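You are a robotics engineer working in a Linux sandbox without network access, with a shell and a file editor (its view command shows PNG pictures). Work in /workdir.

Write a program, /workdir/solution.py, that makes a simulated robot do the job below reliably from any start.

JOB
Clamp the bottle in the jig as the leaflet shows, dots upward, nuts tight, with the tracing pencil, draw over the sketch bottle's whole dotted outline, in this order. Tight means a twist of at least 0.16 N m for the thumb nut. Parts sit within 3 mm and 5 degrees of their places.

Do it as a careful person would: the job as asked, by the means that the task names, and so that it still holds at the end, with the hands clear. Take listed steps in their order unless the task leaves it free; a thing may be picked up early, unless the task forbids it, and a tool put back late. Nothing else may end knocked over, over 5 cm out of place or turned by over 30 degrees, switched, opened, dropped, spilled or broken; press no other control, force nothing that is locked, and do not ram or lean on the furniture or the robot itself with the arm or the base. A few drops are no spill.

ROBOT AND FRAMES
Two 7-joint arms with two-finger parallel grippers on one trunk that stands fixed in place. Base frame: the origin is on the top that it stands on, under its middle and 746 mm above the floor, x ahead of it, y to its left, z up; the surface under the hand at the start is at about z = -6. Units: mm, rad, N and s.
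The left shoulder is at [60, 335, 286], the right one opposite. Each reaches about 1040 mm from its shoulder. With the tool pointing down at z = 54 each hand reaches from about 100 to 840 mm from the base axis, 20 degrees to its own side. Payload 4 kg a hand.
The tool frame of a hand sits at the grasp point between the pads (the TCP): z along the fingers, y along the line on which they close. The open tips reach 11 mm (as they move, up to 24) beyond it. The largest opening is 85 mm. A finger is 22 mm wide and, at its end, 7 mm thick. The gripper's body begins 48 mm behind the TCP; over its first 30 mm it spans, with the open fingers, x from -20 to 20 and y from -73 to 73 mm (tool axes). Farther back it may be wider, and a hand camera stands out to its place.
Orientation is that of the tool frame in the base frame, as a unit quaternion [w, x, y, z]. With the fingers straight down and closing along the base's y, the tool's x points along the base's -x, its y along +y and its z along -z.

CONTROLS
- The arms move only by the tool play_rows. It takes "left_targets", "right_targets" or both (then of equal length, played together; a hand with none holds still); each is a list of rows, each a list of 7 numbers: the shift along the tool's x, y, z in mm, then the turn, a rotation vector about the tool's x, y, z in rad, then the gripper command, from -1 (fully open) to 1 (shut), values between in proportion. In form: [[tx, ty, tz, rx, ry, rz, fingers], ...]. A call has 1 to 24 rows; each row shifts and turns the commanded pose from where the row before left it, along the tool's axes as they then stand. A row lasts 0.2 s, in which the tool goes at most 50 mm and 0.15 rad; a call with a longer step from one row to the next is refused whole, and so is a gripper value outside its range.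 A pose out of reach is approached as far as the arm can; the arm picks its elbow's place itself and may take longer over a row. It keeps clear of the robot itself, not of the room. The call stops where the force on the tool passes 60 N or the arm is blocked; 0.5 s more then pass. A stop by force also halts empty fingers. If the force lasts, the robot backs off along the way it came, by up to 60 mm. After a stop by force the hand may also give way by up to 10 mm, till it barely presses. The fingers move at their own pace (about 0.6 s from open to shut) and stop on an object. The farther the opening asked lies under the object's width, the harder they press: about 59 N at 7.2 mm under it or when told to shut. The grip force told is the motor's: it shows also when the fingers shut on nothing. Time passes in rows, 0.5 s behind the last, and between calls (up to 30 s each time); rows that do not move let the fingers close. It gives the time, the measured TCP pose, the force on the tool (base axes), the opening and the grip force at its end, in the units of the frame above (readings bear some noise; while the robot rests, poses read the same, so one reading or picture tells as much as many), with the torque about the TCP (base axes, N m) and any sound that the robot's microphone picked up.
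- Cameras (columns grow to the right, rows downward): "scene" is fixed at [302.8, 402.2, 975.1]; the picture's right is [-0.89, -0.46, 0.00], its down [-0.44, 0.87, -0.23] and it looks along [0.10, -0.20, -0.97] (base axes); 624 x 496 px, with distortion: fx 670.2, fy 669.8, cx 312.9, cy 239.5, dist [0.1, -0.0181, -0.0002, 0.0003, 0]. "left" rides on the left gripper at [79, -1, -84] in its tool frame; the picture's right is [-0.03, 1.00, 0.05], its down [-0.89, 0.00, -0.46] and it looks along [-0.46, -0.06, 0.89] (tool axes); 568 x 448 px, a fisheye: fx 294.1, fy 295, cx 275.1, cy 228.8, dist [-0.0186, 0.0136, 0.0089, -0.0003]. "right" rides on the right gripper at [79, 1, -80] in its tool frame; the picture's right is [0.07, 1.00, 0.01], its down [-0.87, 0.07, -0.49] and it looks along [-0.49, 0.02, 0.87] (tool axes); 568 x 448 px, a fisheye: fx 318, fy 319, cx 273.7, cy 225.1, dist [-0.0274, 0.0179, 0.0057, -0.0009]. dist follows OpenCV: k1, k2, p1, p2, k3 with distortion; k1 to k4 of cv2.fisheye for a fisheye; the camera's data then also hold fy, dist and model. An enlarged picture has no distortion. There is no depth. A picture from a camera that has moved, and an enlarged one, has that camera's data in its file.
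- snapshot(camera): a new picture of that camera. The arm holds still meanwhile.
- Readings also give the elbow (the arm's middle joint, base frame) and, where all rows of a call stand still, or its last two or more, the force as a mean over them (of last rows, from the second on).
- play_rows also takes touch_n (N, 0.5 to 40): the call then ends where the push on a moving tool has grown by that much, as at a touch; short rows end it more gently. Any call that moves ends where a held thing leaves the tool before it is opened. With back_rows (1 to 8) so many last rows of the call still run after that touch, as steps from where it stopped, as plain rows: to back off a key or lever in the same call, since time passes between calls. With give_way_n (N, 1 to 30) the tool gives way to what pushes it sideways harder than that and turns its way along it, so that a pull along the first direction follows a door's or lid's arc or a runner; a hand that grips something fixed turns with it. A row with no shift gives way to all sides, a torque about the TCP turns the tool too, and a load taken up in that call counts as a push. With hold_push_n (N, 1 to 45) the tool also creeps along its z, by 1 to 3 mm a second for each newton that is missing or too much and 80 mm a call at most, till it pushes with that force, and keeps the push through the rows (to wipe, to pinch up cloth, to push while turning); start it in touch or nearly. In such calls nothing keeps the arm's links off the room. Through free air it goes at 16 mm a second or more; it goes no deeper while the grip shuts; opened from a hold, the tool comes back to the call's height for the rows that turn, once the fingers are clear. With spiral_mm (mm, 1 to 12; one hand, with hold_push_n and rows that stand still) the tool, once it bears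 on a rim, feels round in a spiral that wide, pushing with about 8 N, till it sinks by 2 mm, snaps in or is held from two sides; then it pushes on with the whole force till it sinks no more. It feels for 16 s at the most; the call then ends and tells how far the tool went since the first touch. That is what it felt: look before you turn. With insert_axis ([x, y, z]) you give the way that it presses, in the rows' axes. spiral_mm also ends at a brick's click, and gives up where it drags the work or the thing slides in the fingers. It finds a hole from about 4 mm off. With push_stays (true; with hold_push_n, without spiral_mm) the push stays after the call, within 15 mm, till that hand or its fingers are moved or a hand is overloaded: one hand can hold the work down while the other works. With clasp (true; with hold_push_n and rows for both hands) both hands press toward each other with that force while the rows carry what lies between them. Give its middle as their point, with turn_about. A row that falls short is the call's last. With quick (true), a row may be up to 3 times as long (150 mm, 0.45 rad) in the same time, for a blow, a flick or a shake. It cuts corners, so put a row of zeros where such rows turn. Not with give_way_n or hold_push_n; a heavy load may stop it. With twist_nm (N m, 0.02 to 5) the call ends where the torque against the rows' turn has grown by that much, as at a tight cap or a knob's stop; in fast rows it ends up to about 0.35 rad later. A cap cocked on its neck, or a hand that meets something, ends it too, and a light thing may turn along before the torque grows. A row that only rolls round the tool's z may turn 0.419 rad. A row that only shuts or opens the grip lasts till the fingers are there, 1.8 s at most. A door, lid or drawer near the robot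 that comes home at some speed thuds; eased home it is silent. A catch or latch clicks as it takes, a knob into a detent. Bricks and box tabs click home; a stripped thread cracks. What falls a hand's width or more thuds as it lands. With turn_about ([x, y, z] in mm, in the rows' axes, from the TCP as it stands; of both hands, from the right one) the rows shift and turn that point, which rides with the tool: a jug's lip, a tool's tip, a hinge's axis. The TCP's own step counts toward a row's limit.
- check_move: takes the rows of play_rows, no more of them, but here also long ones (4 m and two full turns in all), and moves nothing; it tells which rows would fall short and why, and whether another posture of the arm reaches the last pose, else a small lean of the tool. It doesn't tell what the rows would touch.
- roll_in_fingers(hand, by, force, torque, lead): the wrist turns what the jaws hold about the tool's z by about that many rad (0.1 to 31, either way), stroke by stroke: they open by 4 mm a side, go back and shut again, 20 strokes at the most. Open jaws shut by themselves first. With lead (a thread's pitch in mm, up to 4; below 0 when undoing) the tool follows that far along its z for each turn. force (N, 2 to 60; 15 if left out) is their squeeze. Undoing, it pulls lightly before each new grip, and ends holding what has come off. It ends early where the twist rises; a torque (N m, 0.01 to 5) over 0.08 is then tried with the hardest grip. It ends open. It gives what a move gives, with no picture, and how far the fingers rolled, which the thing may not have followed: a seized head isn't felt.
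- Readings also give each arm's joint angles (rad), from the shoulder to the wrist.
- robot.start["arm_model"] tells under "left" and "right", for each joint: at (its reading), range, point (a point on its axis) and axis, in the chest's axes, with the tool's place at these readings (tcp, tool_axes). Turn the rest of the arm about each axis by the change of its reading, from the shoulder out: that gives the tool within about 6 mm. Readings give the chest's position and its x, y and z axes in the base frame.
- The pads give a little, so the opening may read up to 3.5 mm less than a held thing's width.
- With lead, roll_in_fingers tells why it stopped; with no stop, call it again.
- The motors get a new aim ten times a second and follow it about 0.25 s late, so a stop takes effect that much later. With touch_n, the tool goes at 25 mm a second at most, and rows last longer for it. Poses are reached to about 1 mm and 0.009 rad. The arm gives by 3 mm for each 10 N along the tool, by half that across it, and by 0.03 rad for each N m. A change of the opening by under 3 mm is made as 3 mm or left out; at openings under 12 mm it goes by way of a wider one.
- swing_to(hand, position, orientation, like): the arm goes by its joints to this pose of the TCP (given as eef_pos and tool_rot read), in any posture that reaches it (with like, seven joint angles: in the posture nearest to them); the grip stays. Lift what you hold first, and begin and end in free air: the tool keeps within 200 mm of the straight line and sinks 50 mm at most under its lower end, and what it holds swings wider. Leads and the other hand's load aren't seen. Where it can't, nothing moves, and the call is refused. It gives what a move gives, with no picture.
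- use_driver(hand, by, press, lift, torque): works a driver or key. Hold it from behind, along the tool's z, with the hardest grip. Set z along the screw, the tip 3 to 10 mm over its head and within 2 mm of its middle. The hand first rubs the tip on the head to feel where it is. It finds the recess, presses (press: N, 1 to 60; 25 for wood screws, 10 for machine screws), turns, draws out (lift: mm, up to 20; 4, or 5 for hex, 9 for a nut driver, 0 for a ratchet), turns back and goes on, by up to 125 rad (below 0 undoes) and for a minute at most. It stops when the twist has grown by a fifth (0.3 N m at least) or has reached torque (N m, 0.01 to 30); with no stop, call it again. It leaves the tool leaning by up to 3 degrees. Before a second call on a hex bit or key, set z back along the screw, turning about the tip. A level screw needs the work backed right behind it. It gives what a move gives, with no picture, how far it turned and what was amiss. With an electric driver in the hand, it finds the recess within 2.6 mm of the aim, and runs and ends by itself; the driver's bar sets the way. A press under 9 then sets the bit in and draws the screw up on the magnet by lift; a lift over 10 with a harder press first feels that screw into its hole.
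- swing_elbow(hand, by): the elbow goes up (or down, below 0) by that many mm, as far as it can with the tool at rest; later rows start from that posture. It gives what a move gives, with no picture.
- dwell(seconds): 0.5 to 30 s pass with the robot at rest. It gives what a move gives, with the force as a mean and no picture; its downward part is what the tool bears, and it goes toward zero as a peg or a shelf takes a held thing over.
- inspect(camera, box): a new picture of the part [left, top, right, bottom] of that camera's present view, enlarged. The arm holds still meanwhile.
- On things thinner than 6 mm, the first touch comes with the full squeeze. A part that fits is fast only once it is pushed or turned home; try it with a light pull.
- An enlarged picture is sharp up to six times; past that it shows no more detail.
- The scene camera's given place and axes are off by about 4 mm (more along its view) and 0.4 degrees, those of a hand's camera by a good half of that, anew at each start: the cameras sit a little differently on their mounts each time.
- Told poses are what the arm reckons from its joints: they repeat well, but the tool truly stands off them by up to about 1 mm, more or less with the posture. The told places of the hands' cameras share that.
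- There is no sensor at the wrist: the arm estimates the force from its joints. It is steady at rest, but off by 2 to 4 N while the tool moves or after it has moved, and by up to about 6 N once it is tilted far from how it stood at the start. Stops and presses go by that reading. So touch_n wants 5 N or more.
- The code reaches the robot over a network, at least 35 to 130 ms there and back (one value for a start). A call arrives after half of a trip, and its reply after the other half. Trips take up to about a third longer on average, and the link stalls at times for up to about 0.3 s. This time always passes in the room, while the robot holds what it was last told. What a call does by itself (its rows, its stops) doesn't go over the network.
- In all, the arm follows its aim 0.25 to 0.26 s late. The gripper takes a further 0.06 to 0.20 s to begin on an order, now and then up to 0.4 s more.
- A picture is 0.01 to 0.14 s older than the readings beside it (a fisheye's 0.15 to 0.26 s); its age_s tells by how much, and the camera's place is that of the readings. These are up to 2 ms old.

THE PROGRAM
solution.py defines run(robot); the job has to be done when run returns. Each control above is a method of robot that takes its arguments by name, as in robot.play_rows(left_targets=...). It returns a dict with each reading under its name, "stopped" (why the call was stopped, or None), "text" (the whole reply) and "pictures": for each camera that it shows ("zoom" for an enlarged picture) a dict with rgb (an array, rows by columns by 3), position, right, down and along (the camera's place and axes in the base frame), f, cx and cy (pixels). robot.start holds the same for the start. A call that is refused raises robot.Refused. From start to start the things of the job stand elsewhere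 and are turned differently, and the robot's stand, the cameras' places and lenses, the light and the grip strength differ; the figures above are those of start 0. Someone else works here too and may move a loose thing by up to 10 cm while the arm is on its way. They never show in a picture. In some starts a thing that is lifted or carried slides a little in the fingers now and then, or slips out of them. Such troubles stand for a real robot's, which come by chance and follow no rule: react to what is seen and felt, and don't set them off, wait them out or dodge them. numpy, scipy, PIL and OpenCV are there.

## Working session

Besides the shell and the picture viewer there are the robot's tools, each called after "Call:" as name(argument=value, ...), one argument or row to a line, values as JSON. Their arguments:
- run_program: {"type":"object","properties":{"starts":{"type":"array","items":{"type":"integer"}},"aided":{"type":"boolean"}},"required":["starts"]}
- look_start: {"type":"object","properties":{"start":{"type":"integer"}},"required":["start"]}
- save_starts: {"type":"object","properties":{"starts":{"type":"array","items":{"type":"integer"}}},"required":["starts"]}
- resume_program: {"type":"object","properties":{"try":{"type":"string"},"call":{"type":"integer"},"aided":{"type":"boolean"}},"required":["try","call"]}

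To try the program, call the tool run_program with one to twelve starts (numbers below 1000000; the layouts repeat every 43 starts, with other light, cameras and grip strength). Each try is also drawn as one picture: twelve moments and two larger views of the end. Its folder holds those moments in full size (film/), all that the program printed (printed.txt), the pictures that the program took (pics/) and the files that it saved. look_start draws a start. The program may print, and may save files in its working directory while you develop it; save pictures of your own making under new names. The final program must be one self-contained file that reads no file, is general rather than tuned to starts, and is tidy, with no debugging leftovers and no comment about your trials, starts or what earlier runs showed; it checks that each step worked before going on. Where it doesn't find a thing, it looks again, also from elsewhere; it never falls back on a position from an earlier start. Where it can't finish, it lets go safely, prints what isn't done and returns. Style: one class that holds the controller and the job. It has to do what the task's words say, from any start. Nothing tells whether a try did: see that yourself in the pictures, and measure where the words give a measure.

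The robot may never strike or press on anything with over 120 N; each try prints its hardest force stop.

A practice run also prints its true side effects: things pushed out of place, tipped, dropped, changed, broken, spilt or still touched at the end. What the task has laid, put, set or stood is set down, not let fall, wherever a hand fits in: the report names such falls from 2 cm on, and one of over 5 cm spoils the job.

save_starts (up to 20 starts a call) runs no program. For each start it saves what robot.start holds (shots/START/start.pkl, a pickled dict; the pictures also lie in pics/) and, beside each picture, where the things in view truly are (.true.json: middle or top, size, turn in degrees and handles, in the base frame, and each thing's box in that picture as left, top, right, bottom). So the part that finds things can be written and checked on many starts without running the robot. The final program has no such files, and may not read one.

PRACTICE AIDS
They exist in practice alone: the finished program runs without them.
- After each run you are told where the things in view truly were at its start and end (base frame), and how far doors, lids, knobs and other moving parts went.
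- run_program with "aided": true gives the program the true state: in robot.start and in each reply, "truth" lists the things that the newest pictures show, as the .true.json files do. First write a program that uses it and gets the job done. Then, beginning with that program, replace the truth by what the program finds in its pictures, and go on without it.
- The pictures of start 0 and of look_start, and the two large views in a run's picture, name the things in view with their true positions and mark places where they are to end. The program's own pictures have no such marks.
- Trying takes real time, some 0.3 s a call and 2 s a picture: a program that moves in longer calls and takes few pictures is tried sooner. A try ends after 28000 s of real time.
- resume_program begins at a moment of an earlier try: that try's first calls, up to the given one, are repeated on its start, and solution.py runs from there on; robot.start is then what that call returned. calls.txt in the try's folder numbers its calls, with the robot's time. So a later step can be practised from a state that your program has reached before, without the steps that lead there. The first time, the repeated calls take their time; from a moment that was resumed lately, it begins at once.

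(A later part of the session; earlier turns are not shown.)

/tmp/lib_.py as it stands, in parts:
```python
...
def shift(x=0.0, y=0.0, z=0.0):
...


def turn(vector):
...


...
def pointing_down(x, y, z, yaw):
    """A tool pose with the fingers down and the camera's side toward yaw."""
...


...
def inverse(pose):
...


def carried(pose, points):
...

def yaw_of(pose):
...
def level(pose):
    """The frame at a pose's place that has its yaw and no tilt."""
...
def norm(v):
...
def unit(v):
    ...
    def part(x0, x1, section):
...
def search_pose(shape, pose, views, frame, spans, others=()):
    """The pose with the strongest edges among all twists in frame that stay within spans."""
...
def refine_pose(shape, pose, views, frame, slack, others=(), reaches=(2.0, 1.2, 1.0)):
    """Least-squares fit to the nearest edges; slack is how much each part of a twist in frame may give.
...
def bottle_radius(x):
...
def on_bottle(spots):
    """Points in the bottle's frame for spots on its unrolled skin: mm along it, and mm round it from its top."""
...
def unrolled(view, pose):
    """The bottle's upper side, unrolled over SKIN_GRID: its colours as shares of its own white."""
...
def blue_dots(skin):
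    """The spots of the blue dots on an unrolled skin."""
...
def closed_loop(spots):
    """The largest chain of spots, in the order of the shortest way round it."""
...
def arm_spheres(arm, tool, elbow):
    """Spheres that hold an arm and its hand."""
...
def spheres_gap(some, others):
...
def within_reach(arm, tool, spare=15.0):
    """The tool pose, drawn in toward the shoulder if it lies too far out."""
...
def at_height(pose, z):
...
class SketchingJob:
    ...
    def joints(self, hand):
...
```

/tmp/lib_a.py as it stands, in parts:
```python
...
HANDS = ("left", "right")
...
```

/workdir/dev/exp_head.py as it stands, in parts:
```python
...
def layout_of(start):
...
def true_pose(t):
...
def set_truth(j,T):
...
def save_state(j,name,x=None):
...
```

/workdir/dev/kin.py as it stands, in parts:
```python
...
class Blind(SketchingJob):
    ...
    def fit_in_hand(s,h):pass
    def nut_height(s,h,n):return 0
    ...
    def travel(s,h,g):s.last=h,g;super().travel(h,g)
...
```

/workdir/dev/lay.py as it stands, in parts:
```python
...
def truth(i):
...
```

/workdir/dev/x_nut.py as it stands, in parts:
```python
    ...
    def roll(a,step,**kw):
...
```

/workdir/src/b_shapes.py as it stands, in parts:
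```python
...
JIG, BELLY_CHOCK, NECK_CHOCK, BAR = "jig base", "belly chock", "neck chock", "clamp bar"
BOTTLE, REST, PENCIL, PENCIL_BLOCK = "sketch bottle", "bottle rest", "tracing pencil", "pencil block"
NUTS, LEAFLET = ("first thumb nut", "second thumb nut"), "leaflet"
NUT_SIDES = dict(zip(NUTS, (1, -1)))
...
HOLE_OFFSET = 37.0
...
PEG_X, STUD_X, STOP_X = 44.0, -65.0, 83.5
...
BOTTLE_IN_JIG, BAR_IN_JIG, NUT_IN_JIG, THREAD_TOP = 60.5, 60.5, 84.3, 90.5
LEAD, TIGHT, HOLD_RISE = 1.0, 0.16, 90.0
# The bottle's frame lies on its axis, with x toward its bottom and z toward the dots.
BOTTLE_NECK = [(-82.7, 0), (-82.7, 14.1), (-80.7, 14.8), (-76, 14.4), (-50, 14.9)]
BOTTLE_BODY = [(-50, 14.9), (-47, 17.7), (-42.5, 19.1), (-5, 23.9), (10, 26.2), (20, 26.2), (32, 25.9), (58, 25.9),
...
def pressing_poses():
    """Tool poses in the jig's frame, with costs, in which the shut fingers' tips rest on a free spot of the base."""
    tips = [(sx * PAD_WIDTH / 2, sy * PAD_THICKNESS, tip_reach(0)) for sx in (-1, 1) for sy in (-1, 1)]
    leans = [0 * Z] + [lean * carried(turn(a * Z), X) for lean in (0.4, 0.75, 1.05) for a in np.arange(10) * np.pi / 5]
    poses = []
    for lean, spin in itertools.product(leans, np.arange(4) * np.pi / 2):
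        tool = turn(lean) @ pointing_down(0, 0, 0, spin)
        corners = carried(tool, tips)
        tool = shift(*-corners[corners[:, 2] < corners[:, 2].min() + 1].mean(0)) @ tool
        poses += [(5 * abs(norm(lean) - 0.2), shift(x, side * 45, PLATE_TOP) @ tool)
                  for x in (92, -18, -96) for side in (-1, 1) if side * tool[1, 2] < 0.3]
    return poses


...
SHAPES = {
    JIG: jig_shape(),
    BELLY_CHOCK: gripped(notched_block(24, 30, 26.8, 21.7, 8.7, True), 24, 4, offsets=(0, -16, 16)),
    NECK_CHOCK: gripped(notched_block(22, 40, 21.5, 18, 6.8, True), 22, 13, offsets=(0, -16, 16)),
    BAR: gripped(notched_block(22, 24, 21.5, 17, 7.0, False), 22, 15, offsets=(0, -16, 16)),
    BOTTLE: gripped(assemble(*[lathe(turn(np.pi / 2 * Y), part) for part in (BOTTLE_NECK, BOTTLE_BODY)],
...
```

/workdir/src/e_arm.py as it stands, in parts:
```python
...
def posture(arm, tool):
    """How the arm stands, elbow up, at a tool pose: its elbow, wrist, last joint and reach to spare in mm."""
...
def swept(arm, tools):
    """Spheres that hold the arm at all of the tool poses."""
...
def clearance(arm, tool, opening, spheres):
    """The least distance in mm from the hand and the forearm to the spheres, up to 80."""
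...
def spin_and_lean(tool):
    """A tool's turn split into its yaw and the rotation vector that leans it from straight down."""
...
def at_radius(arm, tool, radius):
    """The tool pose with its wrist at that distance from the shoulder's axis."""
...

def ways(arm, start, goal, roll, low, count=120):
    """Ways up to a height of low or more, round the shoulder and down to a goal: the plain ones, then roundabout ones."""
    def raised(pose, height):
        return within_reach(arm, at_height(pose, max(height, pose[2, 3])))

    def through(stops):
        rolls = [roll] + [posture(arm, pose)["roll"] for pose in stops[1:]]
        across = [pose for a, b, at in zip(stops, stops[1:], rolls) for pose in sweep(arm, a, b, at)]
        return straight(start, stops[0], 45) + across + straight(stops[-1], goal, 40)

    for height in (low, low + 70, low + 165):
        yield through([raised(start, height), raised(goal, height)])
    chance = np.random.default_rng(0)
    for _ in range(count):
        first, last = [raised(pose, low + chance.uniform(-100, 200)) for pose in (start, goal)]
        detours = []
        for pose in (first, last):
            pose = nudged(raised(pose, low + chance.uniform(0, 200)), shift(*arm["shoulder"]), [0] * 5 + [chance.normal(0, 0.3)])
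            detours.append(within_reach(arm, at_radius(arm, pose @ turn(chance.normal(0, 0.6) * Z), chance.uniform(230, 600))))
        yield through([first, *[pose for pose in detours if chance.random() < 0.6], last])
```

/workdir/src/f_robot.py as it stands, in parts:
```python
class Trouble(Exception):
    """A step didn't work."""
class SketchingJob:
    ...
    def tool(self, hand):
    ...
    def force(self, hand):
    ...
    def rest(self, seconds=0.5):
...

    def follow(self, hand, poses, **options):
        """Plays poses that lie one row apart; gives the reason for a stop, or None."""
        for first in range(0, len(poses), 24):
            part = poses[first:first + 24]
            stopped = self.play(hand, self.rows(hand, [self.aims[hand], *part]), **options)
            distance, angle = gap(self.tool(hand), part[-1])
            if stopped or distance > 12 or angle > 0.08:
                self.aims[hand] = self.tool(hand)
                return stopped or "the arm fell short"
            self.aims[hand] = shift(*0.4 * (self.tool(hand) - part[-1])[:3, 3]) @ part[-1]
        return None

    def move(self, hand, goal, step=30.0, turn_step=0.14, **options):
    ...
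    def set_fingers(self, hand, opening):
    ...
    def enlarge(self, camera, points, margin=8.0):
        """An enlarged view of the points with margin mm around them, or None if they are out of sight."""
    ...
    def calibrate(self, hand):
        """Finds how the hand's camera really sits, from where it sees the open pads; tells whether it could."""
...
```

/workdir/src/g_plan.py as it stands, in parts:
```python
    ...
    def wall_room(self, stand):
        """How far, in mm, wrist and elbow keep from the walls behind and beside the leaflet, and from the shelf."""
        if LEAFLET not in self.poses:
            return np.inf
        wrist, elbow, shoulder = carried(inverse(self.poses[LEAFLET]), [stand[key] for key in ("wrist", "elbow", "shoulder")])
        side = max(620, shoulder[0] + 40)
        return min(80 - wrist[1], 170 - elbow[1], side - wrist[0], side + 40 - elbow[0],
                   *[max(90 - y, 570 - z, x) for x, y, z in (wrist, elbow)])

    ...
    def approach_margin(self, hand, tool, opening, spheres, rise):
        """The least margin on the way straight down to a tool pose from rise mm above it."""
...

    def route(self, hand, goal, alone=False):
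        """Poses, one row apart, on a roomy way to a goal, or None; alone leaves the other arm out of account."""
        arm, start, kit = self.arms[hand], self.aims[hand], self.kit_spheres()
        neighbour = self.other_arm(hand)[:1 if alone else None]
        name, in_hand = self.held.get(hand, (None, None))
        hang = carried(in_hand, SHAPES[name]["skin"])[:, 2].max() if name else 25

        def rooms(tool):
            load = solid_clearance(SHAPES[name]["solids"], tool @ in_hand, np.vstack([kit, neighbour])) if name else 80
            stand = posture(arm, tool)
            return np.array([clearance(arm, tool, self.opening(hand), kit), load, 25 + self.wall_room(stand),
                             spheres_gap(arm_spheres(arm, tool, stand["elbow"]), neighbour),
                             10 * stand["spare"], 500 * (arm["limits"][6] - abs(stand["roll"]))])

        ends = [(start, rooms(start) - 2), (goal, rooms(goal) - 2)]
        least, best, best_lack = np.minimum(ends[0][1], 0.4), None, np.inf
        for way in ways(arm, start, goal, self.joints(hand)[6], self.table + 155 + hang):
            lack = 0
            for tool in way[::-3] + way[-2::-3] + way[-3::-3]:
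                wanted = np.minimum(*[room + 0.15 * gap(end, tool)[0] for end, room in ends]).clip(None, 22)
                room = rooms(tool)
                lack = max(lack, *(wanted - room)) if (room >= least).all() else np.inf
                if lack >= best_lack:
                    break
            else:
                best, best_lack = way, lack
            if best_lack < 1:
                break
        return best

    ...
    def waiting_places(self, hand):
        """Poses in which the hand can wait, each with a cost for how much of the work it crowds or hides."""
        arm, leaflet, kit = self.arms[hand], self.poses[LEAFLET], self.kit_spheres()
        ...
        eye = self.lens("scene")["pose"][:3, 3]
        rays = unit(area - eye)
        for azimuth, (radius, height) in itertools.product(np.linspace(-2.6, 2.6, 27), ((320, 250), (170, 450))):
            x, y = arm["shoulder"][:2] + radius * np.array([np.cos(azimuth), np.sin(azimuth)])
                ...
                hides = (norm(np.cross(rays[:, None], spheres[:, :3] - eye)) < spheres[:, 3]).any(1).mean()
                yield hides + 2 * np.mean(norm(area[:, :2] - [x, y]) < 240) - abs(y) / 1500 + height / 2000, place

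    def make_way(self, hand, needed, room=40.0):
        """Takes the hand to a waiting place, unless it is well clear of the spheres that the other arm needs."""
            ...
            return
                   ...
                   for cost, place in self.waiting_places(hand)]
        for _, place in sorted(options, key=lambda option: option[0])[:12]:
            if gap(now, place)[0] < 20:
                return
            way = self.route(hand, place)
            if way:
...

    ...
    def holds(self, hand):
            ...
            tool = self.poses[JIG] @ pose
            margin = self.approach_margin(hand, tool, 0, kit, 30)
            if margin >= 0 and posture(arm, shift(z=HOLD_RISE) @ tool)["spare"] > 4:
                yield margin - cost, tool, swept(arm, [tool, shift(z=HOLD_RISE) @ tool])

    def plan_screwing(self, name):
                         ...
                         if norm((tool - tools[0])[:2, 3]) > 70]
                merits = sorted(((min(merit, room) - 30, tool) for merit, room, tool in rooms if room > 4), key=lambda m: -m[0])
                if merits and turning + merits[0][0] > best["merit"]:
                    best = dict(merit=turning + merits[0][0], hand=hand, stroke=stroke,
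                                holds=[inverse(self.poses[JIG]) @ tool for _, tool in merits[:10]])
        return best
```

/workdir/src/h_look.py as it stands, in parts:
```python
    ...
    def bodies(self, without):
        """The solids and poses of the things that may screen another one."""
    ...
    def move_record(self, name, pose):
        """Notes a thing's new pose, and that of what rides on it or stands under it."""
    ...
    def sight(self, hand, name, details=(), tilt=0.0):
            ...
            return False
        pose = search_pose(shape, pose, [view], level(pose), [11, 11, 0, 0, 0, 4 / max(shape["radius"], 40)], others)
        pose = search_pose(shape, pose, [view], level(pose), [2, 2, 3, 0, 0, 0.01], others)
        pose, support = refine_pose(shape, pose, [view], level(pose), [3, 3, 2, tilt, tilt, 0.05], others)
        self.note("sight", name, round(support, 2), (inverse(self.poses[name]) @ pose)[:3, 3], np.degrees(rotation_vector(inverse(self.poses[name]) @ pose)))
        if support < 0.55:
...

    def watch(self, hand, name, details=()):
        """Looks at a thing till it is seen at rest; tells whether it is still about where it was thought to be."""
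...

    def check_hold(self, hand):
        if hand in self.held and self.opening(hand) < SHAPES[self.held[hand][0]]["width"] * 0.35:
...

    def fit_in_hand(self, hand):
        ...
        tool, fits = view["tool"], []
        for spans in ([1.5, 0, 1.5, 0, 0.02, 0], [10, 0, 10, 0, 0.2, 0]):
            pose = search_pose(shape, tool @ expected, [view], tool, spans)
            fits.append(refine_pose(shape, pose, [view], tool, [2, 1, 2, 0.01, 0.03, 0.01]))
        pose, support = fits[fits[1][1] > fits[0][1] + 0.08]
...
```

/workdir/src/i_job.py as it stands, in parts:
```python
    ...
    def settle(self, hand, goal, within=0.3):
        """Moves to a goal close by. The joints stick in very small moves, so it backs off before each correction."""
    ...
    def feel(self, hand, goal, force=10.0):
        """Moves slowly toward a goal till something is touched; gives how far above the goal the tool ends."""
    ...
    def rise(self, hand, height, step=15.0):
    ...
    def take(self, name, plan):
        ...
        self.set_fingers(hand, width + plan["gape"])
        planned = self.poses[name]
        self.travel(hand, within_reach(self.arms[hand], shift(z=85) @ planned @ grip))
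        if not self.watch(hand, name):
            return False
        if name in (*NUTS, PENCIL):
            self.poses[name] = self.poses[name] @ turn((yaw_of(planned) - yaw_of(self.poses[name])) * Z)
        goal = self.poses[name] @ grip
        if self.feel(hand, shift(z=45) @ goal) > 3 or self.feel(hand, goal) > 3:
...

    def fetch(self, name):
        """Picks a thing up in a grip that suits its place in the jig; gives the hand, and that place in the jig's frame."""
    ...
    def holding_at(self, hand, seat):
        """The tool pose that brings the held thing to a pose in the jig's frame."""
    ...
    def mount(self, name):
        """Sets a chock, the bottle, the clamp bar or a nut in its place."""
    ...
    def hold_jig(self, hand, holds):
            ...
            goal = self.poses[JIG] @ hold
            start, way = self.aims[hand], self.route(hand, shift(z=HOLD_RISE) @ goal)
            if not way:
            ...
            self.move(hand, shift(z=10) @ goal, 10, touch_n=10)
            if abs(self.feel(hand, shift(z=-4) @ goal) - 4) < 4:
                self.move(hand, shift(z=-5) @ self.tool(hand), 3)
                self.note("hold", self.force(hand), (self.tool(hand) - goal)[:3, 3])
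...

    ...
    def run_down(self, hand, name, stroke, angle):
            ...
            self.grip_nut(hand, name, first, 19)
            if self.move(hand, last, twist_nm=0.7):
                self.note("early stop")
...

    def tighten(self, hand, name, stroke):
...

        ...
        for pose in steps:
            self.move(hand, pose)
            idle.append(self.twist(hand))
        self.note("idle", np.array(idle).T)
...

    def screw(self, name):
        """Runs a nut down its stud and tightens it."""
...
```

View /tmp/m.png

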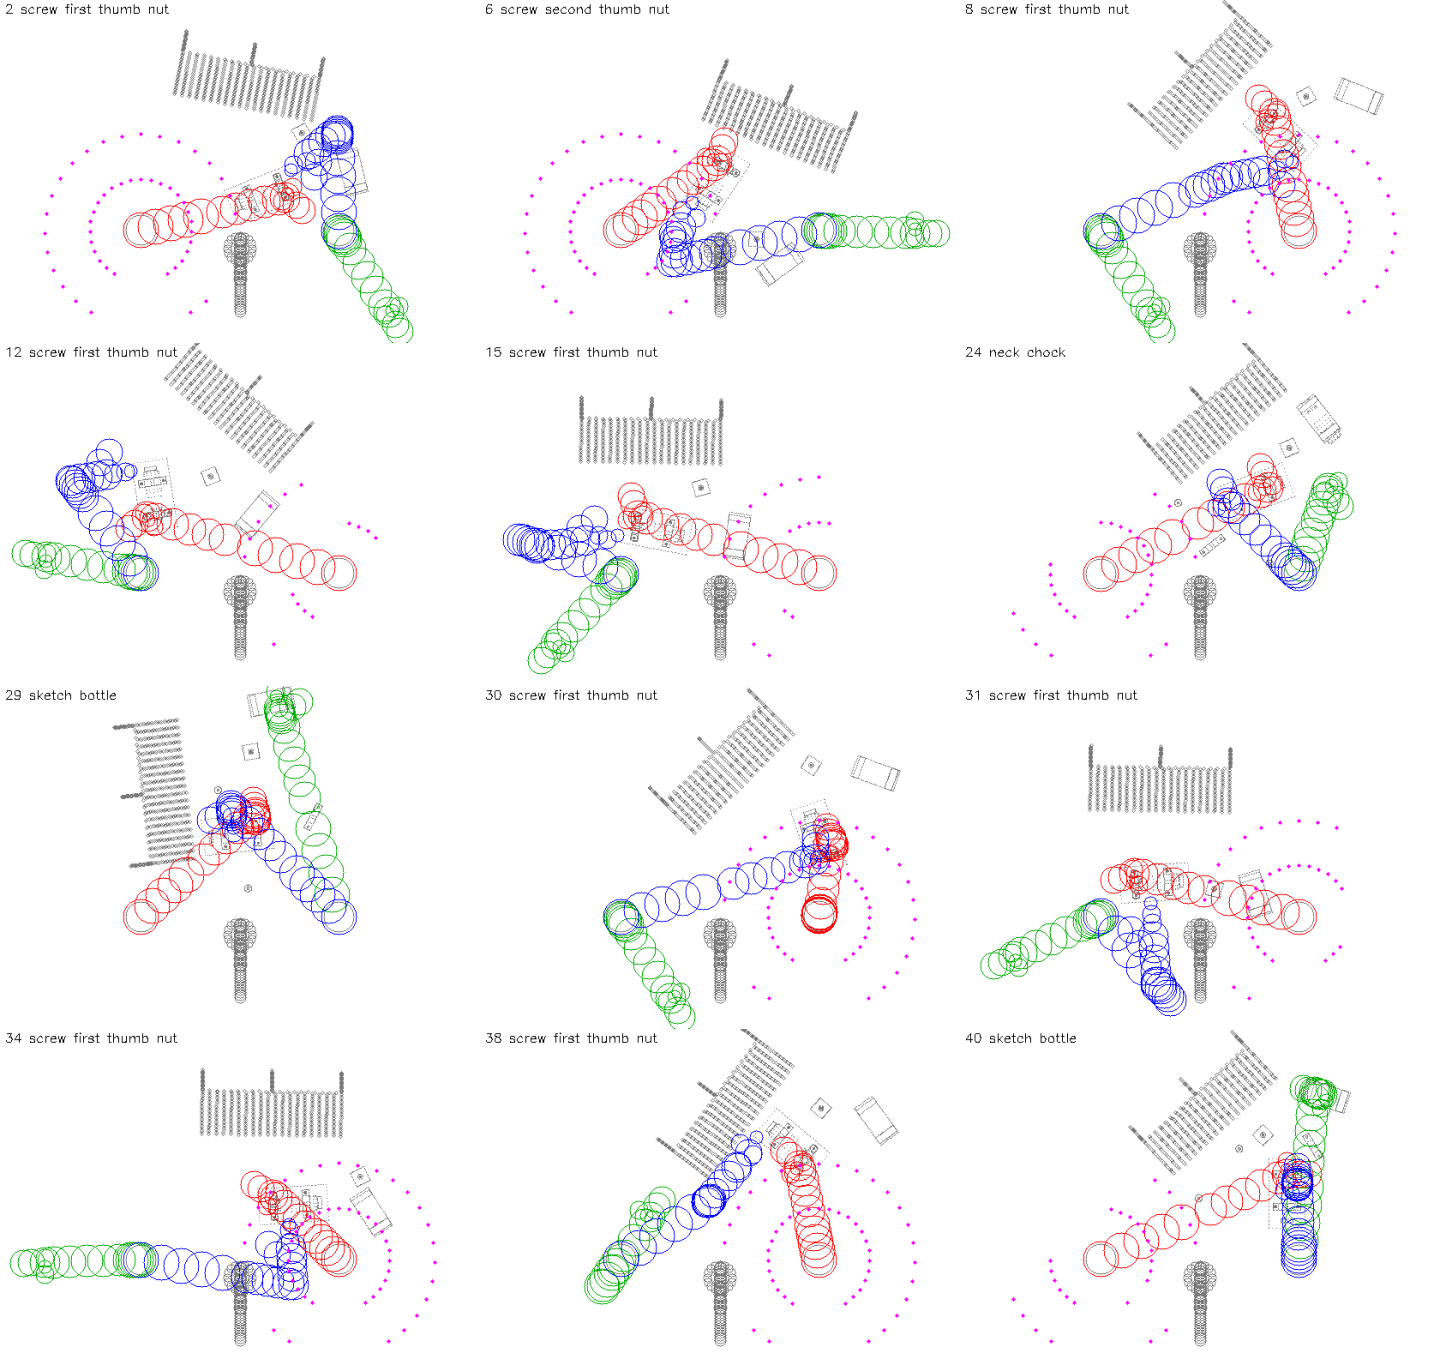

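```bash
cd /workdir && python3 - <<'E'
s=open('src/g_plan.py').read()
s=s.replace("170 - elbow[1], side","max(170, shoulder[1]) - elbow[1], side")
s=s.replace("((320, 250), (170, 450))","(TUCKED, (320, 250), (450, 250), (600, 380))")
s=s.replace("def route(self, hand, goal, alone=False):","def route(self, hand, goal, alone=False, tries=120):")
s=s.replace("for way in ways(arm, start, goal, self.joints(hand)[6], self.table + 155 + hang):","for way in itertools.islice(ways(arm, start, goal, self.joints(hand)[6], self.table + 155 + hang), tries):")
s=s.replace("- abs(y) / 1500 + height / 2000, place","- min(abs(y), 550) / 1500 + (height + radius) / 2000, place")
s=s.replace("for _, place in sorted(options, key=lambda option: option[0])[:12]:","for _, place in sorted(options, key=lambda option: option[0]):").replace("way = self.route(hand, place)","way = self.route(hand, place, tries=12)")
s=s.replace('''        least, best, best_lack = np.minimum(ends[0][1], 0.4), None, np.inf
''','''        least, best, best_lack = np.minimum(ends[0][1], 0.4), None, np.inf
        if (ends[1][1] + 2 < least).any():
            return None
''')
s=s.replace("merits[:10]","merits[:40]")
s=s.replace('''            margin = self.approach_margin(hand, tool, 0, kit, 30)
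            if margin >= 0 and posture(arm, shift(z=HOLD_RISE) @ tool)["spare"] > 4:
                yield margin - cost, tool, swept(arm, [tool, shift(z=HOLD_RISE) @ tool])''','''            margin = self.approach_margin(hand, tool, 0, kit, HOLD_RISE)
            if margin >= 0:
                yield min(margin, clearance(arm, tool, 0, self.trunk)) - cost, tool, swept(arm, [tool, shift(z=HOLD_RISE) @ tool])''')
open('src/g_plan.py','w').write(s)
s=open('src/e_arm.py').read()
s=s.replace("roll, low, count=120):","roll, low):").replace('''    chance = np.random.default_rng(0)
    for _ in range(count):''','''    for radius, height in ((480, low), (330, low + 70), (260, low + 165), TUCKED):
        first, last = raised(start, low + 70), raised(goal, low + 70)
        yield through([first, *[at_radius(arm, raised(upright(pose), height), radius) for pose in (first, last)], last])
    chance = np.random.default_rng(0)
    while True:''').replace('''    def through(stops):''','''    def upright(pose):
        return shift(*posture(arm, pose)["wrist"]) @ pointing_down(0, 0, -arm["hand"], spin_and_lean(pose)[0])

    def through(stops):''')
open('src/e_arm.py','w').write(s)
s=open('src/b_shapes.py').read()
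s=s.replace("(5 * abs(norm(lean) - 0.2), shift","(20 * norm(lean) ** 2, shift").replace("LEAD, TIGHT, HOLD_RISE = 1.0, 0.16, 90.0\n","LEAD, TIGHT, HOLD_RISE = 1.0, 0.16, 90.0\nTUCKED = (170.0, 450.0)\n")
open('src/b_shapes.py','w').write(s)
s=open('src/i_job.py').read()
s=s.replace("self.route(hand, shift(z=HOLD_RISE) @ goal)","self.route(hand, shift(z=HOLD_RISE) @ goal, tries=40)")
s=s.replace("if abs(self.feel(hand, shift(z=-4) @ goal) - 4) < 4:","if self.feel(hand, shift(z=-4) @ goal) < 8:")
open('src/i_job.py','w').write(s)
E
cd dev; export OMP_NUM_THREADS=1; time python3 kin.py 0 | cut -c1-200
```

```text
0/0 sim 287 cpu 4 worst (-11, 'screw second', 'arm', 'one>screw>tighten>move') 
1/0 sim 354 cpu 11 worst (1, 'clamp bar', 'arm', 'take>travel>travel>drive') REACH(belly chock 220 3.1)
2/0 sim 273 cpu 11 worst (5, 'belly chock', 'arm', 'bring_over>travel>travel>drive') FAIL screw first thumb nut: the jig base can't be held down @screw>hold_jig>hold_jig
4/0 sim 146 cpu 1 worst (48, 'belly chock', 'trunk', 'fetch>take>rise>move') FAIL first thumb nut: the first thumb nut is out of reach @mount>fetch
5/0 sim 358 cpu 11 worst (-25, 'screw second', 'arm', 'one>screw>tighten>move') 
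6/0 sim 325 cpu 13 worst (-4, 'screw second', 'arm', 'screw>hold_jig>hold_jig>drive') REACH(sketch bottle 170 3.1) REACH(sketch bottle 188 3.1) REACH(sketch bottle 69 3.1)
7/0 sim 315 cpu 9 worst (-12, 'screw second', 'arm', 'worker>one>screw>drive') 
8/0 sim 296 cpu 6 worst (0, 'screw second', 'arm', 'screw>hold_jig>hold_jig>move') 
9/0 sim 327 cpu 13 worst (-20, 'screw first ', 'arm', 'one>screw>tighten>move') FAIL screw second thumb nut: the jig base can't be held down @screw>hold_jig>hold_jig
10/0 sim 319 cpu 11 worst (-2, 'screw first ', 'arm', 'screw>hold_jig>hold_jig>drive') 
11/0 sim 299 cpu 5 worst (-3, 'belly chock', 'arm', 'one>mount>bring_over>move') 
12/0 sim 304 cpu 5 worst (-9, 'screw first ', 'arm', 'one>screw>tighten>move') 
13/0 sim 124 cpu 1 worst (13, 'sketch bottl', 'arm', 'bring_over>travel>travel>drive') FAIL clamp bar: the clamp bar is out of reach @mount>fetch
15/0 sim 299 cpu 5 worst (0, 'screw first ', 'arm', 'screw>hold_jig>hold_jig>drive') FAIL screw second thumb nut: there is no room to turn the second thumb nut @screw
17/0 sim 110 cpu 7 worst (26, 'neck chock', 'arm', 'take>travel>travel>drive') FAIL clamp bar: there is no clear way for the left hand @mount>fetch>take>travel>travel
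20/0 sim 364 cpu 14 worst (-9, 'screw second', 'arm', 'worker>one>screw>drive') 
23/0 sim 370 cpu 16 worst (0, 'clamp bar', 'arm', 'take>travel>travel>drive') 
28/0 sim 286 cpu 6 worst (2, 'screw first ', 'arm', 'one>screw>tighten>move') 
29/0 sim 283 cpu 14 worst (-11, 'screw first ', 'arm', 'screw>hold_jig>hold_jig>drive') REACH(neck chock 221 -3.1)
30/0 sim 361 cpu 22 worst (-16, 'screw first ', 'arm', 'one>screw>tighten>move') 
31/0 sim 238 cpu 5 worst (6, 'screw first ', 'arm', 'worker>one>screw>move') FAIL screw first thumb nut: the jig base can't be held down @screw>hold_jig>hold_jig
34/0 sim 299 cpu 6 worst (-9, 'screw first ', 'arm', 'worker>one>screw>drive') 
36/0 sim 329 cpu 10 worst (-14, 'screw second', 'arm', 'one>screw>tighten>move') 
37/0 sim 302 cpu 10 worst (1, 'neck chock', 'trunk', 'travel>travel>make_way>drive') 
38/0 sim 311 cpu 10 worst (1, 'screw first ', 'arm', 'screw>hold_jig>hold_jig>drive') 
40/0 sim 325 cpu 6 worst (-7, 'neck chock', 'arm', 'one>mount>fetch>take') 
42/0 sim 316 cpu 14 worst (-6, 'belly chock', 'arm', 'one>mount>bring_over>move') 
real	3m7.549s
user	5m59.587s
sys	0m8.165s
```

```bash
cd /workdir/dev && python3 - <<'E'
import json,numpy as np
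for run in('021','022','023','024'):
  L=[json.loads(l) for l in open(f'/workdir/runs/{run}_start8/spy.jsonl')];out=[]
  for d in L:
    if 'r' in d and 'right_wrist_force' in d['r']:
        r=d['r'];kw=dict(d['kw']);rows=kw.pop('right_targets',None)
        if rows and sum(x[5] for x in rows)>0.01 and r['right_opening']<26:
            J=[t for t in r.get('truth',[]) if t['name']=='jig base'];N=[(t['yaw'],t['centre'][2]) for t in r.get('truth',[]) if t['name']=='thumb nut' and t['centre'][2]>50]
            out.append(f"{d['n']} {sum(x[5] for x in rows):.2f}/{len(rows)} {list(kw.values())} g{r['right_finger_force']:.0f} T{r['right_torque'][2]} F{r['right_wrist_force'][2]} {(r['stopped'] or '')[11:18]} {J and J[0]['yaw']} {N}")
  print(run,len(out));print('\n'.join(out[-11:]))
E
```

```text
021 16
36 0.05/5 [15, True] g56 T0.02 F14.3  -125.0 [(154.0, 90.0)]
38 0.05/5 [15, True] g56 T0.0 F13.9  -125.0 [(154.0, 90.0)]
40 0.05/5 [15, True] g57 T-0.01 F15.8  -125.0 [(154.0, 90.0)]
42 0.05/5 [35, True] g57 T0.0 F35.3  -125.0 [(154.0, 90.0)]
44 0.05/5 [35, True] g56 T0.0 F34.6  -126.0 [(153.0, 90.0)]
46 0.05/5 [35, True] g57 T0.03 F34.6  -126.0 [(153.0, 90.0)]
48 0.05/5 [35, True] g57 T0.03 F33.6  -126.0 [(153.0, 90.0)]
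50 0.05/5 [35, True] g57 T0.03 F34.9  -126.0 [(153.0, 90.0)]
52 0.05/5 [35, True] g56 T0.08 F35.1  -127.0 [(153.0, 90.0)]
54 0.05/5 [35, True] g57 T0.02 F36.0  -127.0 [(153.0, 90.0)]
56 0.05/5 [35, True] g57 T0.06 F33.9  -127.0 [(153.0, 90.0)]
022 31
109 0.04/1 [] g71 T0.03 F31.7  -134.0 [(-100.0, 89.0)]
112 0.04/1 [] g71 T0.05 F32.4  -134.0 [(-102.0, 89.0)]
114 0.04/1 [] g71 T0.03 F31.8  -134.0 [(-105.0, 89.0)]
117 0.04/1 [] g71 T-0.1 F31.8  -134.0 [(-107.0, 89.0)]
119 0.04/1 [] g70 T-0.09 F31.4  -134.0 [(-109.0, 89.0)]
122 0.04/1 [] g70 T-0.05 F31.2  -134.0 [(-111.0, 89.0)]
124 0.04/1 [] g71 T-0.09 F31.5  -134.0 [(-114.0, 89.0)]
127 0.04/1 [] g71 T-0.14 F31.2  -134.0 [(-116.0, 89.0)]
129 0.04/1 [] g71 T-0.17 F30.8  -134.0 [(-118.0, 89.0)]
132 0.04/1 [] g71 T-0.21 F31.4  -134.0 [(-120.0, 89.0)]
134 0.04/1 [] g71 T-0.04 F29.1  -134.0 [(-123.0, 89.0)]
023 46
55 0.05/3 [] g70 T-0.18 F26.6  161.0 [(97.0, 89.0)]
56 0.05/3 [] g70 T-0.24 F23.2  159.0 [(95.0, 89.0)]
58 0.05/3 [] g71 T0.24 F24.0  156.0 [(92.0, 89.0)]
59 0.05/3 [] g70 T-0.38 F21.2  153.0 [(89.0, 89.0)]
60 0.05/3 [] g71 T0.36 F25.0  150.0 [(86.0, 89.0)]
62 0.05/3 [] g70 T0.15 F25.1  147.0 [(83.0, 89.0)]
63 0.05/3 [] g71 T0.32 F23.5  144.0 [(80.0, 89.0)]
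64 0.05/3 [] g70 T0.11 F25.9  141.0 [(77.0, 89.0)]
66 0.05/3 [] g71 T0.19 F24.7  139.0 [(75.0, 89.0)]
67 0.05/3 [] g71 T-0.27 F24.4  136.0 [(72.0, 89.0)]
68 0.05/3 [] g71 T0.21 F24.6  133.0 [(69.0, 89.0)]
024 0
```

```bash
cd /workdir && python3 - <<'E'
s=open('src/f_robot.py').read()
s=s.replace('''    def follow(self, hand, poses, **options):
        """Plays poses that lie one row apart; gives the reason for a stop, or None."""''','''    def follow(self, hand, poses, pressing=False, **options):
        """Plays poses that lie one row apart; gives the reason for a stop, or None.

        Rows count from the arm's last aim, which isn't told. It is reckoned here, and drawn toward the measured
        pose unless the tool is pressing on something.
        """''').replace("shift(*0.4 * (self.tool(hand) - part[-1])[:3, 3])","shift(*(0 if pressing else 0.4) * (self.tool(hand) - part[-1])[:3, 3])")
open('src/f_robot.py','w').write(s)

s=open('src/g_plan.py').read()
s=s.replace('spheres_gap(arm_spheres(arm, tool, stand["elbow"]), neighbour),','spheres_gap(arm_spheres(arm, tool, stand["elbow"]), neighbour) - 8,').replace("if room > 4)","if room > 10)").replace("room=40.0","room=55.0")
open('src/g_plan.py','w').write(s)

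s=open('src/h_look.py').read()
a=s.index("        pose = search_pose(shape, pose, [view], level(pose), [11");b=s.index('        self.note("sight"')
s=s[:a]+'''        depth = 0 if name in NUTS else 2
        spin = 0 if name in (*NUTS, PENCIL) else 4 / shape["radius"]
        pose = search_pose(shape, pose, [view], level(pose), [11, 11, 0, 0, 0, spin], others)
        pose = search_pose(shape, pose, [view], level(pose), [2, 2, 1.5 * depth, 0, 0, spin / 6], others)
        pose, support = refine_pose(shape, pose, [view], level(pose), [3, 3, depth, tilt, tilt, spin], others)
'''+s[b:]
s=s.replace('''    def check_hold(''','''    def nut_height(self, hand, name):
        """Measures the jig, and gives how far above the clamp bar a nut sits on its stud."""
        for _ in range(2):
            if self.watch(hand, JIG):
                break
        shape, others = SHAPES[name], self.bodies(name)
        pose = self.poses[JIG] @ shift(STUD_X, HOLE_OFFSET * NUT_SIDES[name], NUT_IN_JIG + 4)
        view = self.enlarge(hand, carried(pose, shape["skin"]), 14)
        if view:
            pose = search_pose(shape, pose, [view], pose, [0, 0, 9, 0, 0, 0], others)
            pose, support = refine_pose(shape, pose, [view], pose, [0.05, 0.05, 3, 0, 0, 0], others)
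            self.note("nut", support, (inverse(self.poses[JIG]) @ pose)[:3, 3])
            if support > 0.4:
                self.poses[name] = pose
                return (pose - self.poses[JIG])[2, 3] - NUT_IN_JIG
        raise Trouble(f"the {name} isn't seen on its stud")

    def check_hold(''')
s=s.replace('''        for spans in ([1.5, 0, 1.5, 0, 0.02, 0], [10, 0, 10, 0, 0.2, 0]):
            pose = search_pose(shape, tool @ expected, [view], tool, spans)
            fits.append(refine_pose(shape, pose, [view], tool, [2, 1, 2, 0.01, 0.03, 0.01]))''','''        small = name in (*NUTS, PENCIL)
        for spans in ([1.5, 0, 0 if small else 1.5, 0, 0.02, 0], [10, 0, 10, 0, 0.2, 0]):
            pose = search_pose(shape, tool @ expected, [view], tool, spans)
            fits.append(refine_pose(shape, pose, [view], tool, [2, 1, 0.05 if small else 2, 0.01, 0.03, 0.01]))''')
open('src/h_look.py','w').write(s)

s=open('src/i_job.py').read()
s=s.replace('''        if name in (*NUTS, PENCIL):
            self.poses[name] = self.poses[name] @ turn((yaw_of(planned) - yaw_of(self.poses[name])) * Z)
''','').replace('''        planned = self.poses[name]
        self.travel(hand, within_reach(self.arms[hand], shift(z=85) @ planned @ grip))''','''        self.travel(hand, within_reach(self.arms[hand], shift(z=85) @ self.poses[name] @ grip))''')
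s=s.replace("self.move(hand, shift(z=-5) @ self.tool(hand), 3)","self.move(hand, shift(z=-5) @ self.tool(hand), 3, pressing=True)")
s=s.replace('''                self.move(hand, pose)
                angle, torque''','''                self.move(hand, pose, pressing=True)
                angle, torque''').replace("self.move(hand, last, twist_nm=0.7)","self.move(hand, last, pressing=True, twist_nm=0.7)")
open('src/i_job.py','w').write(s)
E
cat > dev/x_draw.py <<'E'
class Aided(SketchingJob):
    def note(s,*a):s.robot.note(*a)
    def search(s,name):
        s.rest(2);s.robot.snapshot(camera='scene');T=list(s.robot.truth);s.robot.snapshot(camera=s.busy);T+=s.robot.truth
        c=[true_pose(t) for t in T if t['name'] in name];s.note('search',name,len(c))
        s.move_record(name,min(c,key=lambda P:norm(P[:3,3]-s.poses[name][:3,3])))
def look(j,h,seat,tag):
    j.move(h,at_height(j.aims[h],j.holding_at(h,at_height(seat,122))[2,3]),15)
    j.travel(h,j.holding_at(h,at_height(seat,122))@shift(x=-65));j.watch(h,BOTTLE)
    v=j.enlarge(h,carried(j.poses[BOTTLE],on_bottle(np.array([[0,-26.],[0,26],[62,-26],[62,26]]))),5)
    sk=unrolled(v,j.poses[BOTTLE]);cv2.imwrite(f'skin_{tag}.png',(sk[...,::-1]*220).clip(0,255).astype(np.uint8));j.note(tag,v['file'])
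    return closed_loop(blue_dots(sk))
def run(robot):
    robot=Spy(robot);j=Aided(robot);N=robot.note;L=layout_of(robot.start)
    set_truth(j,lay.truth(L))
    for h in HANDS:j.calibrate(h)
    for n in(BELLY_CHOCK,NECK_CHOCK,BOTTLE,BAR,*NUTS):j.mount(n)
    save_state(j,'nuts.pkl')
    for n in NUTS:
        try:j.screw(n)
        except Trouble as e:N('TROUBLE',e);j.set_fingers(j.busy,40);j.rise(j.busy,70)
    h,seat=j.fetch(PENCIL)
    j.travel(h,j.holding_at(h,at_height(seat,122))@shift(x=-65))
    save_state(j,'pencil.pkl',(h,seat))
    for f in(1.5,3,5):
        d=look(j,h,seat,f);j.fit_in_hand(h);B=j.poses[BOTTLE]
        d=np.roll(d,-d[:,0].argmax(),0);d=np.vstack([d,d[:2]]);d=np.stack([d[:-1],(d[:-1]+d[1:])/2],1).reshape(-1,2)
        P=on_bottle(d);n=unit(P*[0,1,1])@B[:3,:3].T;P=carried(B,P)
        base=j.holding_at(h,seat);tip=j.held[h][1][:3,3]
        at=lambda p:shift(*(p-carried(base,tip)))@base
        j.move(h,at(P[0]+30*Z),20);j.settle(h,at(P[0]+3*Z))
        W=[at(p) for p in P-f*n/[6,6,2.7]]
        j.move(h,W[0],1,pressing=True)
        for k in range(1,len(W),6):
            j.follow(h,W[k:k+6],pressing=True);q=carried(inverse(B)@j.tool(h),tip);e=d[min(k+5,len(d)-1)]
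            N('at',e,'off',np.array([q[0],26*np.arctan2(q[1],q[2])])-e,'r %.2f'%(norm(q[1:])-bottle_radius(q[0])),j.force(h)@B[:3,:3])
        j.rise(h,10,3)
    look(j,h,seat,'end');j.fit_in_hand(h)
E
dev/build.sh dev/x_draw.py
```

```text
(no output)
```

Call:
run_program(
  starts=[3,8,9,21],
  aided=true,
)

```text
start 3: the program ran to its end; ended at 1105 s after 753 calls; force stops 0; side effects: none; picture: runs/027_start3/film.png
truly, at the start (base frame, mm): jig base middle [269.0, -247.0, 41.0], turned -90.0 degrees; belly chock middle [102.0, -77.0, 6.0], turned 156.0 degrees; neck chock middle [370.0, -473.0, 11.0], turned -169.0 degrees; sketch bottle middle [164.0, -559.0, 30.0], turned -121.0 degrees; clamp bar middle [386.0, -263.0, 3.0], turned -50.0 degrees; thumb nut middle [389.0, -126.0, -2.0], turned 123.0 degrees; thumb nut middle [319.0, 101.0, -2.0], turned -146.0 degrees; tracing pencil middle [234.0, -416.0, 59.0], turned 27.0 degrees; sketching leaflet middle [578.0, -173.0, 119.0], turned -77.0 degrees; pencil block middle [234.0, -416.0, 14.0], turned -100.0 degrees; bottle rest middle [172.0, -564.0, 8.0], turned 149.0 degrees; art brush middle [562.0, -841.0, 121.0], turned -121.0 degrees; art brush middle [593.0, -825.0, 119.0], turned -44.0 degrees; art brush middle [591.0, -837.0, 120.0], turned -37.0 degrees; art brush middle [574.0, -845.0, 120.0], turned -89.0 degrees; acrylic tub middle [683.0, -684.0, 31.0], turned -78.0 degrees
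truly, at the end (base frame, mm): jig base middle [269.0, -246.0, 41.0], turned -90.0 degrees; belly chock middle [269.0, -290.0, 26.0], turned -90.0 degrees; neck chock middle [269.0, -182.0, 31.0], turned 90.0 degrees; sketch bottle middle [269.0, -247.0, 51.0], turned 0.0 degrees; clamp bar middle [270.0, -181.0, 63.0], turned -90.0 degrees; thumb nut middle [306.0, -181.0, 82.0], turned -124.0 degrees; thumb nut middle [232.0, -181.0, 82.0], turned -118.0 degrees; tracing pencil middle [227.0, -321.0, 188.0], turned -126.0 degrees; pencil block middle [233.0, -416.0, 14.0], turned -100.0 degrees; bottle rest middle [172.0, -564.0, 8.0], turned 149.0 degrees; sketching leaflet middle [578.0, -173.0, 119.0], turned -77.0 degrees

start 8: the program ran to its end; ended at 1165 s after 800 calls; force stops 0; side effects: none; picture: runs/027_start8/film.png
truly, at the start (base frame, mm): jig base middle [379.0, -269.0, 48.0], turned -133.0 degrees; belly chock middle [226.0, -205.0, 13.0], turned -78.0 degrees; neck chock middle [392.0, -477.0, 18.0], turned -49.0 degrees; sketch bottle middle [504.0, -538.0, 36.0], turned -22.0 degrees; clamp bar middle [168.0, -77.0, 10.0], turned 95.0 degrees; thumb nut middle [260.0, -106.0, 5.0], turned -91.0 degrees; thumb nut middle [300.0, 138.0, 5.0], turned -96.0 degrees; tracing pencil middle [507.0, -354.0, 66.0], turned -38.0 degrees; bottle rest middle [507.0, -529.0, 15.0], turned -112.0 degrees; pencil block middle [507.0, -354.0, 21.0], turned -62.0 degrees; sketching leaflet middle [575.0, -5.0, 137.0], turned -43.0 degrees
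truly, at the end (base frame, mm): jig base middle [343.0, -254.0, 48.0], turned -143.0 degrees; belly chock middle [308.0, -281.0, 33.0], turned -143.0 degrees; neck chock middle [395.0, -215.0, 38.0], turned -143.0 degrees; sketch bottle middle [346.0, -252.0, 57.0], turned -54.0 degrees; clamp bar middle [396.0, -214.0, 70.0], turned -143.0 degrees; thumb nut middle [418.0, -244.0, 89.0], turned 175.0 degrees; thumb nut middle [373.0, -185.0, 89.0], turned -178.0 degrees; tracing pencil middle [397.0, -254.0, 167.0], turned 118.0 degrees; pencil block middle [507.0, -354.0, 21.0], turned -62.0 degrees; sketching leaflet middle [575.0, -5.0, 137.0], turned -43.0 degrees; bottle rest middle [507.0, -529.0, 15.0], turned -112.0 degrees

start 9: the program crashed; ended at 679 s after 474 calls; force stops 0; side effects: none; picture: runs/027_start9/film.png
truly, at the start (base frame, mm): jig base middle [187.0, -13.0, 47.0], turned 46.0 degrees; belly chock middle [231.0, 164.0, 12.0], turned 70.0 degrees; neck chock middle [239.0, -231.0, 17.0], turned 20.0 degrees; sketch bottle middle [394.0, -334.0, 36.0], turned -71.0 degrees; clamp bar middle [416.0, 65.0, 9.0], turned -161.0 degrees; thumb nut middle [101.0, 254.0, 4.0], turned -141.0 degrees; thumb nut middle [368.0, 223.0, 4.0], turned -11.0 degrees; tracing pencil middle [471.0, -154.0, 65.0], turned -163.0 degrees; sketching leaflet middle [555.0, 131.0, 128.0], turned -86.0 degrees; acrylic tub middle [741.0, -462.0, 33.0], turned -96.0 degrees; art brush middle [664.0, -645.0, 126.0], turned -144.0 degrees; bottle rest middle [403.0, -331.0, 14.0], turned -161.0 degrees; art brush middle [673.0, -653.0, 126.0], turned -112.0 degrees; art brush middle [699.0, -642.0, 124.0], turned -67.0 degrees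; art brush middle [691.0, -652.0, 126.0], turned -61.0 degrees; sketching brush holder middle [681.0, -632.0, 74.0], turned -162.0 degrees
truly, at the end (base frame, mm): jig base middle [187.0, -13.0, 47.0], turned 45.0 degrees; belly chock middle [218.0, 18.0, 32.0], turned 45.0 degrees; neck chock middle [142.0, -59.0, 37.0], turned 45.0 degrees; sketch bottle middle [188.0, -13.0, 57.0], turned 135.0 degrees; clamp bar middle [142.0, -59.0, 69.0], turned -134.0 degrees; thumb nut middle [115.0, -33.0, 88.0], turned -154.0 degrees; thumb nut middle [168.0, -85.0, 94.0], turned 46.0 degrees; tracing pencil middle [471.0, -154.0, 65.0], turned -163.0 degrees; pencil block middle [471.0, -154.0, 20.0], turned -127.0 degrees; bottle rest middle [403.0, -330.0, 14.0], turned -161.0 degrees; sketching leaflet middle [555.0, 131.0, 128.0], turned -86.0 degrees; acrylic tub middle [741.0, -462.0, 33.0], turned -96.0 degrees
Traceback (most recent call last):
  File "solution.py", line 1398, in run
    h,seat=j.fetch(PENCIL)
           ~~~~~~~^^^^^^^^
  File "solution.py", line 1186, in fetch
    if self.take(name, plan):
       ~~~~~~~~~^^^^^^^^^^^^
  File "solution.py", line 1161, in take
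    if not self.watch(hand, name):
           ~~~~~~~~~~^^^^^^^^^^^^
  File "solution.py", line 1081, in watch
    if not self.sight(hand, name, details if last is not None else ()):
           ~~~~~~~~~~^^^^^^^^^^^^^^^^^^^^^^^^^^^^^^^^^^^^^^^^^^^^^^^^^
  File "solution.py", line 1073, in sight
    self.move_record(name, pose)
    ~~~~~~~~~~~~~~~~^^^^^^^^^^^^
  File "solution.py", line 1050, in move_record
    self.poses[part] = change @ self.poses[part]
                                ~~~~~~~~~~^^^^^^
KeyError: 'pencil block'

start 21: the program ran to its end; ended at 1124 s after 749 calls; force stops 0; side effects: none; picture: runs/027_start21/film.png
truly, at the start (base frame, mm): jig base middle [206.0, -18.0, 45.0], turned 108.0 degrees; belly chock middle [193.0, 328.0, 10.0], turned -90.0 degrees; neck chock middle [281.0, 175.0, 15.0], turned -89.0 degrees; sketch bottle middle [227.0, -328.0, 34.0], turned -115.0 degrees; clamp bar middle [331.0, -53.0, 7.0], turned -8.0 degrees; thumb nut middle [392.0, 115.0, 2.0], turned -33.0 degrees; thumb nut middle [390.0, -86.0, 2.0], turned -116.0 degrees; tracing pencil middle [392.0, -170.0, 63.0], turned 174.0 degrees; sketching leaflet middle [563.0, 39.0, 129.0], turned -84.0 degrees; pencil block middle [392.0, -170.0, 18.0], turned -64.0 degrees; acrylic tub middle [687.0, -446.0, 32.0], turned -129.0 degrees; bottle rest middle [236.0, -332.0, 12.0], turned 155.0 degrees
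truly, at the end (base frame, mm): jig base middle [206.0, -18.0, 45.0], turned 108.0 degrees; belly chock middle [192.0, 24.0, 30.0], turned 108.0 degrees; neck chock middle [226.0, -80.0, 35.0], turned 108.0 degrees; sketch bottle middle [206.0, -18.0, 54.0], turned -162.0 degrees; clamp bar middle [226.0, -80.0, 67.0], turned 108.0 degrees; thumb nut middle [191.0, -91.0, 86.0], turned 150.0 degrees; thumb nut middle [262.0, -68.0, 86.0], turned 134.0 degrees; tracing pencil middle [255.0, 10.0, 179.0], turned -1.0 degrees; pencil block middle [392.0, -170.0, 18.0], turned -64.0 degrees; sketching leaflet middle [563.0, 39.0, 129.0], turned -84.0 degrees; bottle rest middle [236.0, -332.0, 12.0], turned 155.0 degrees
```

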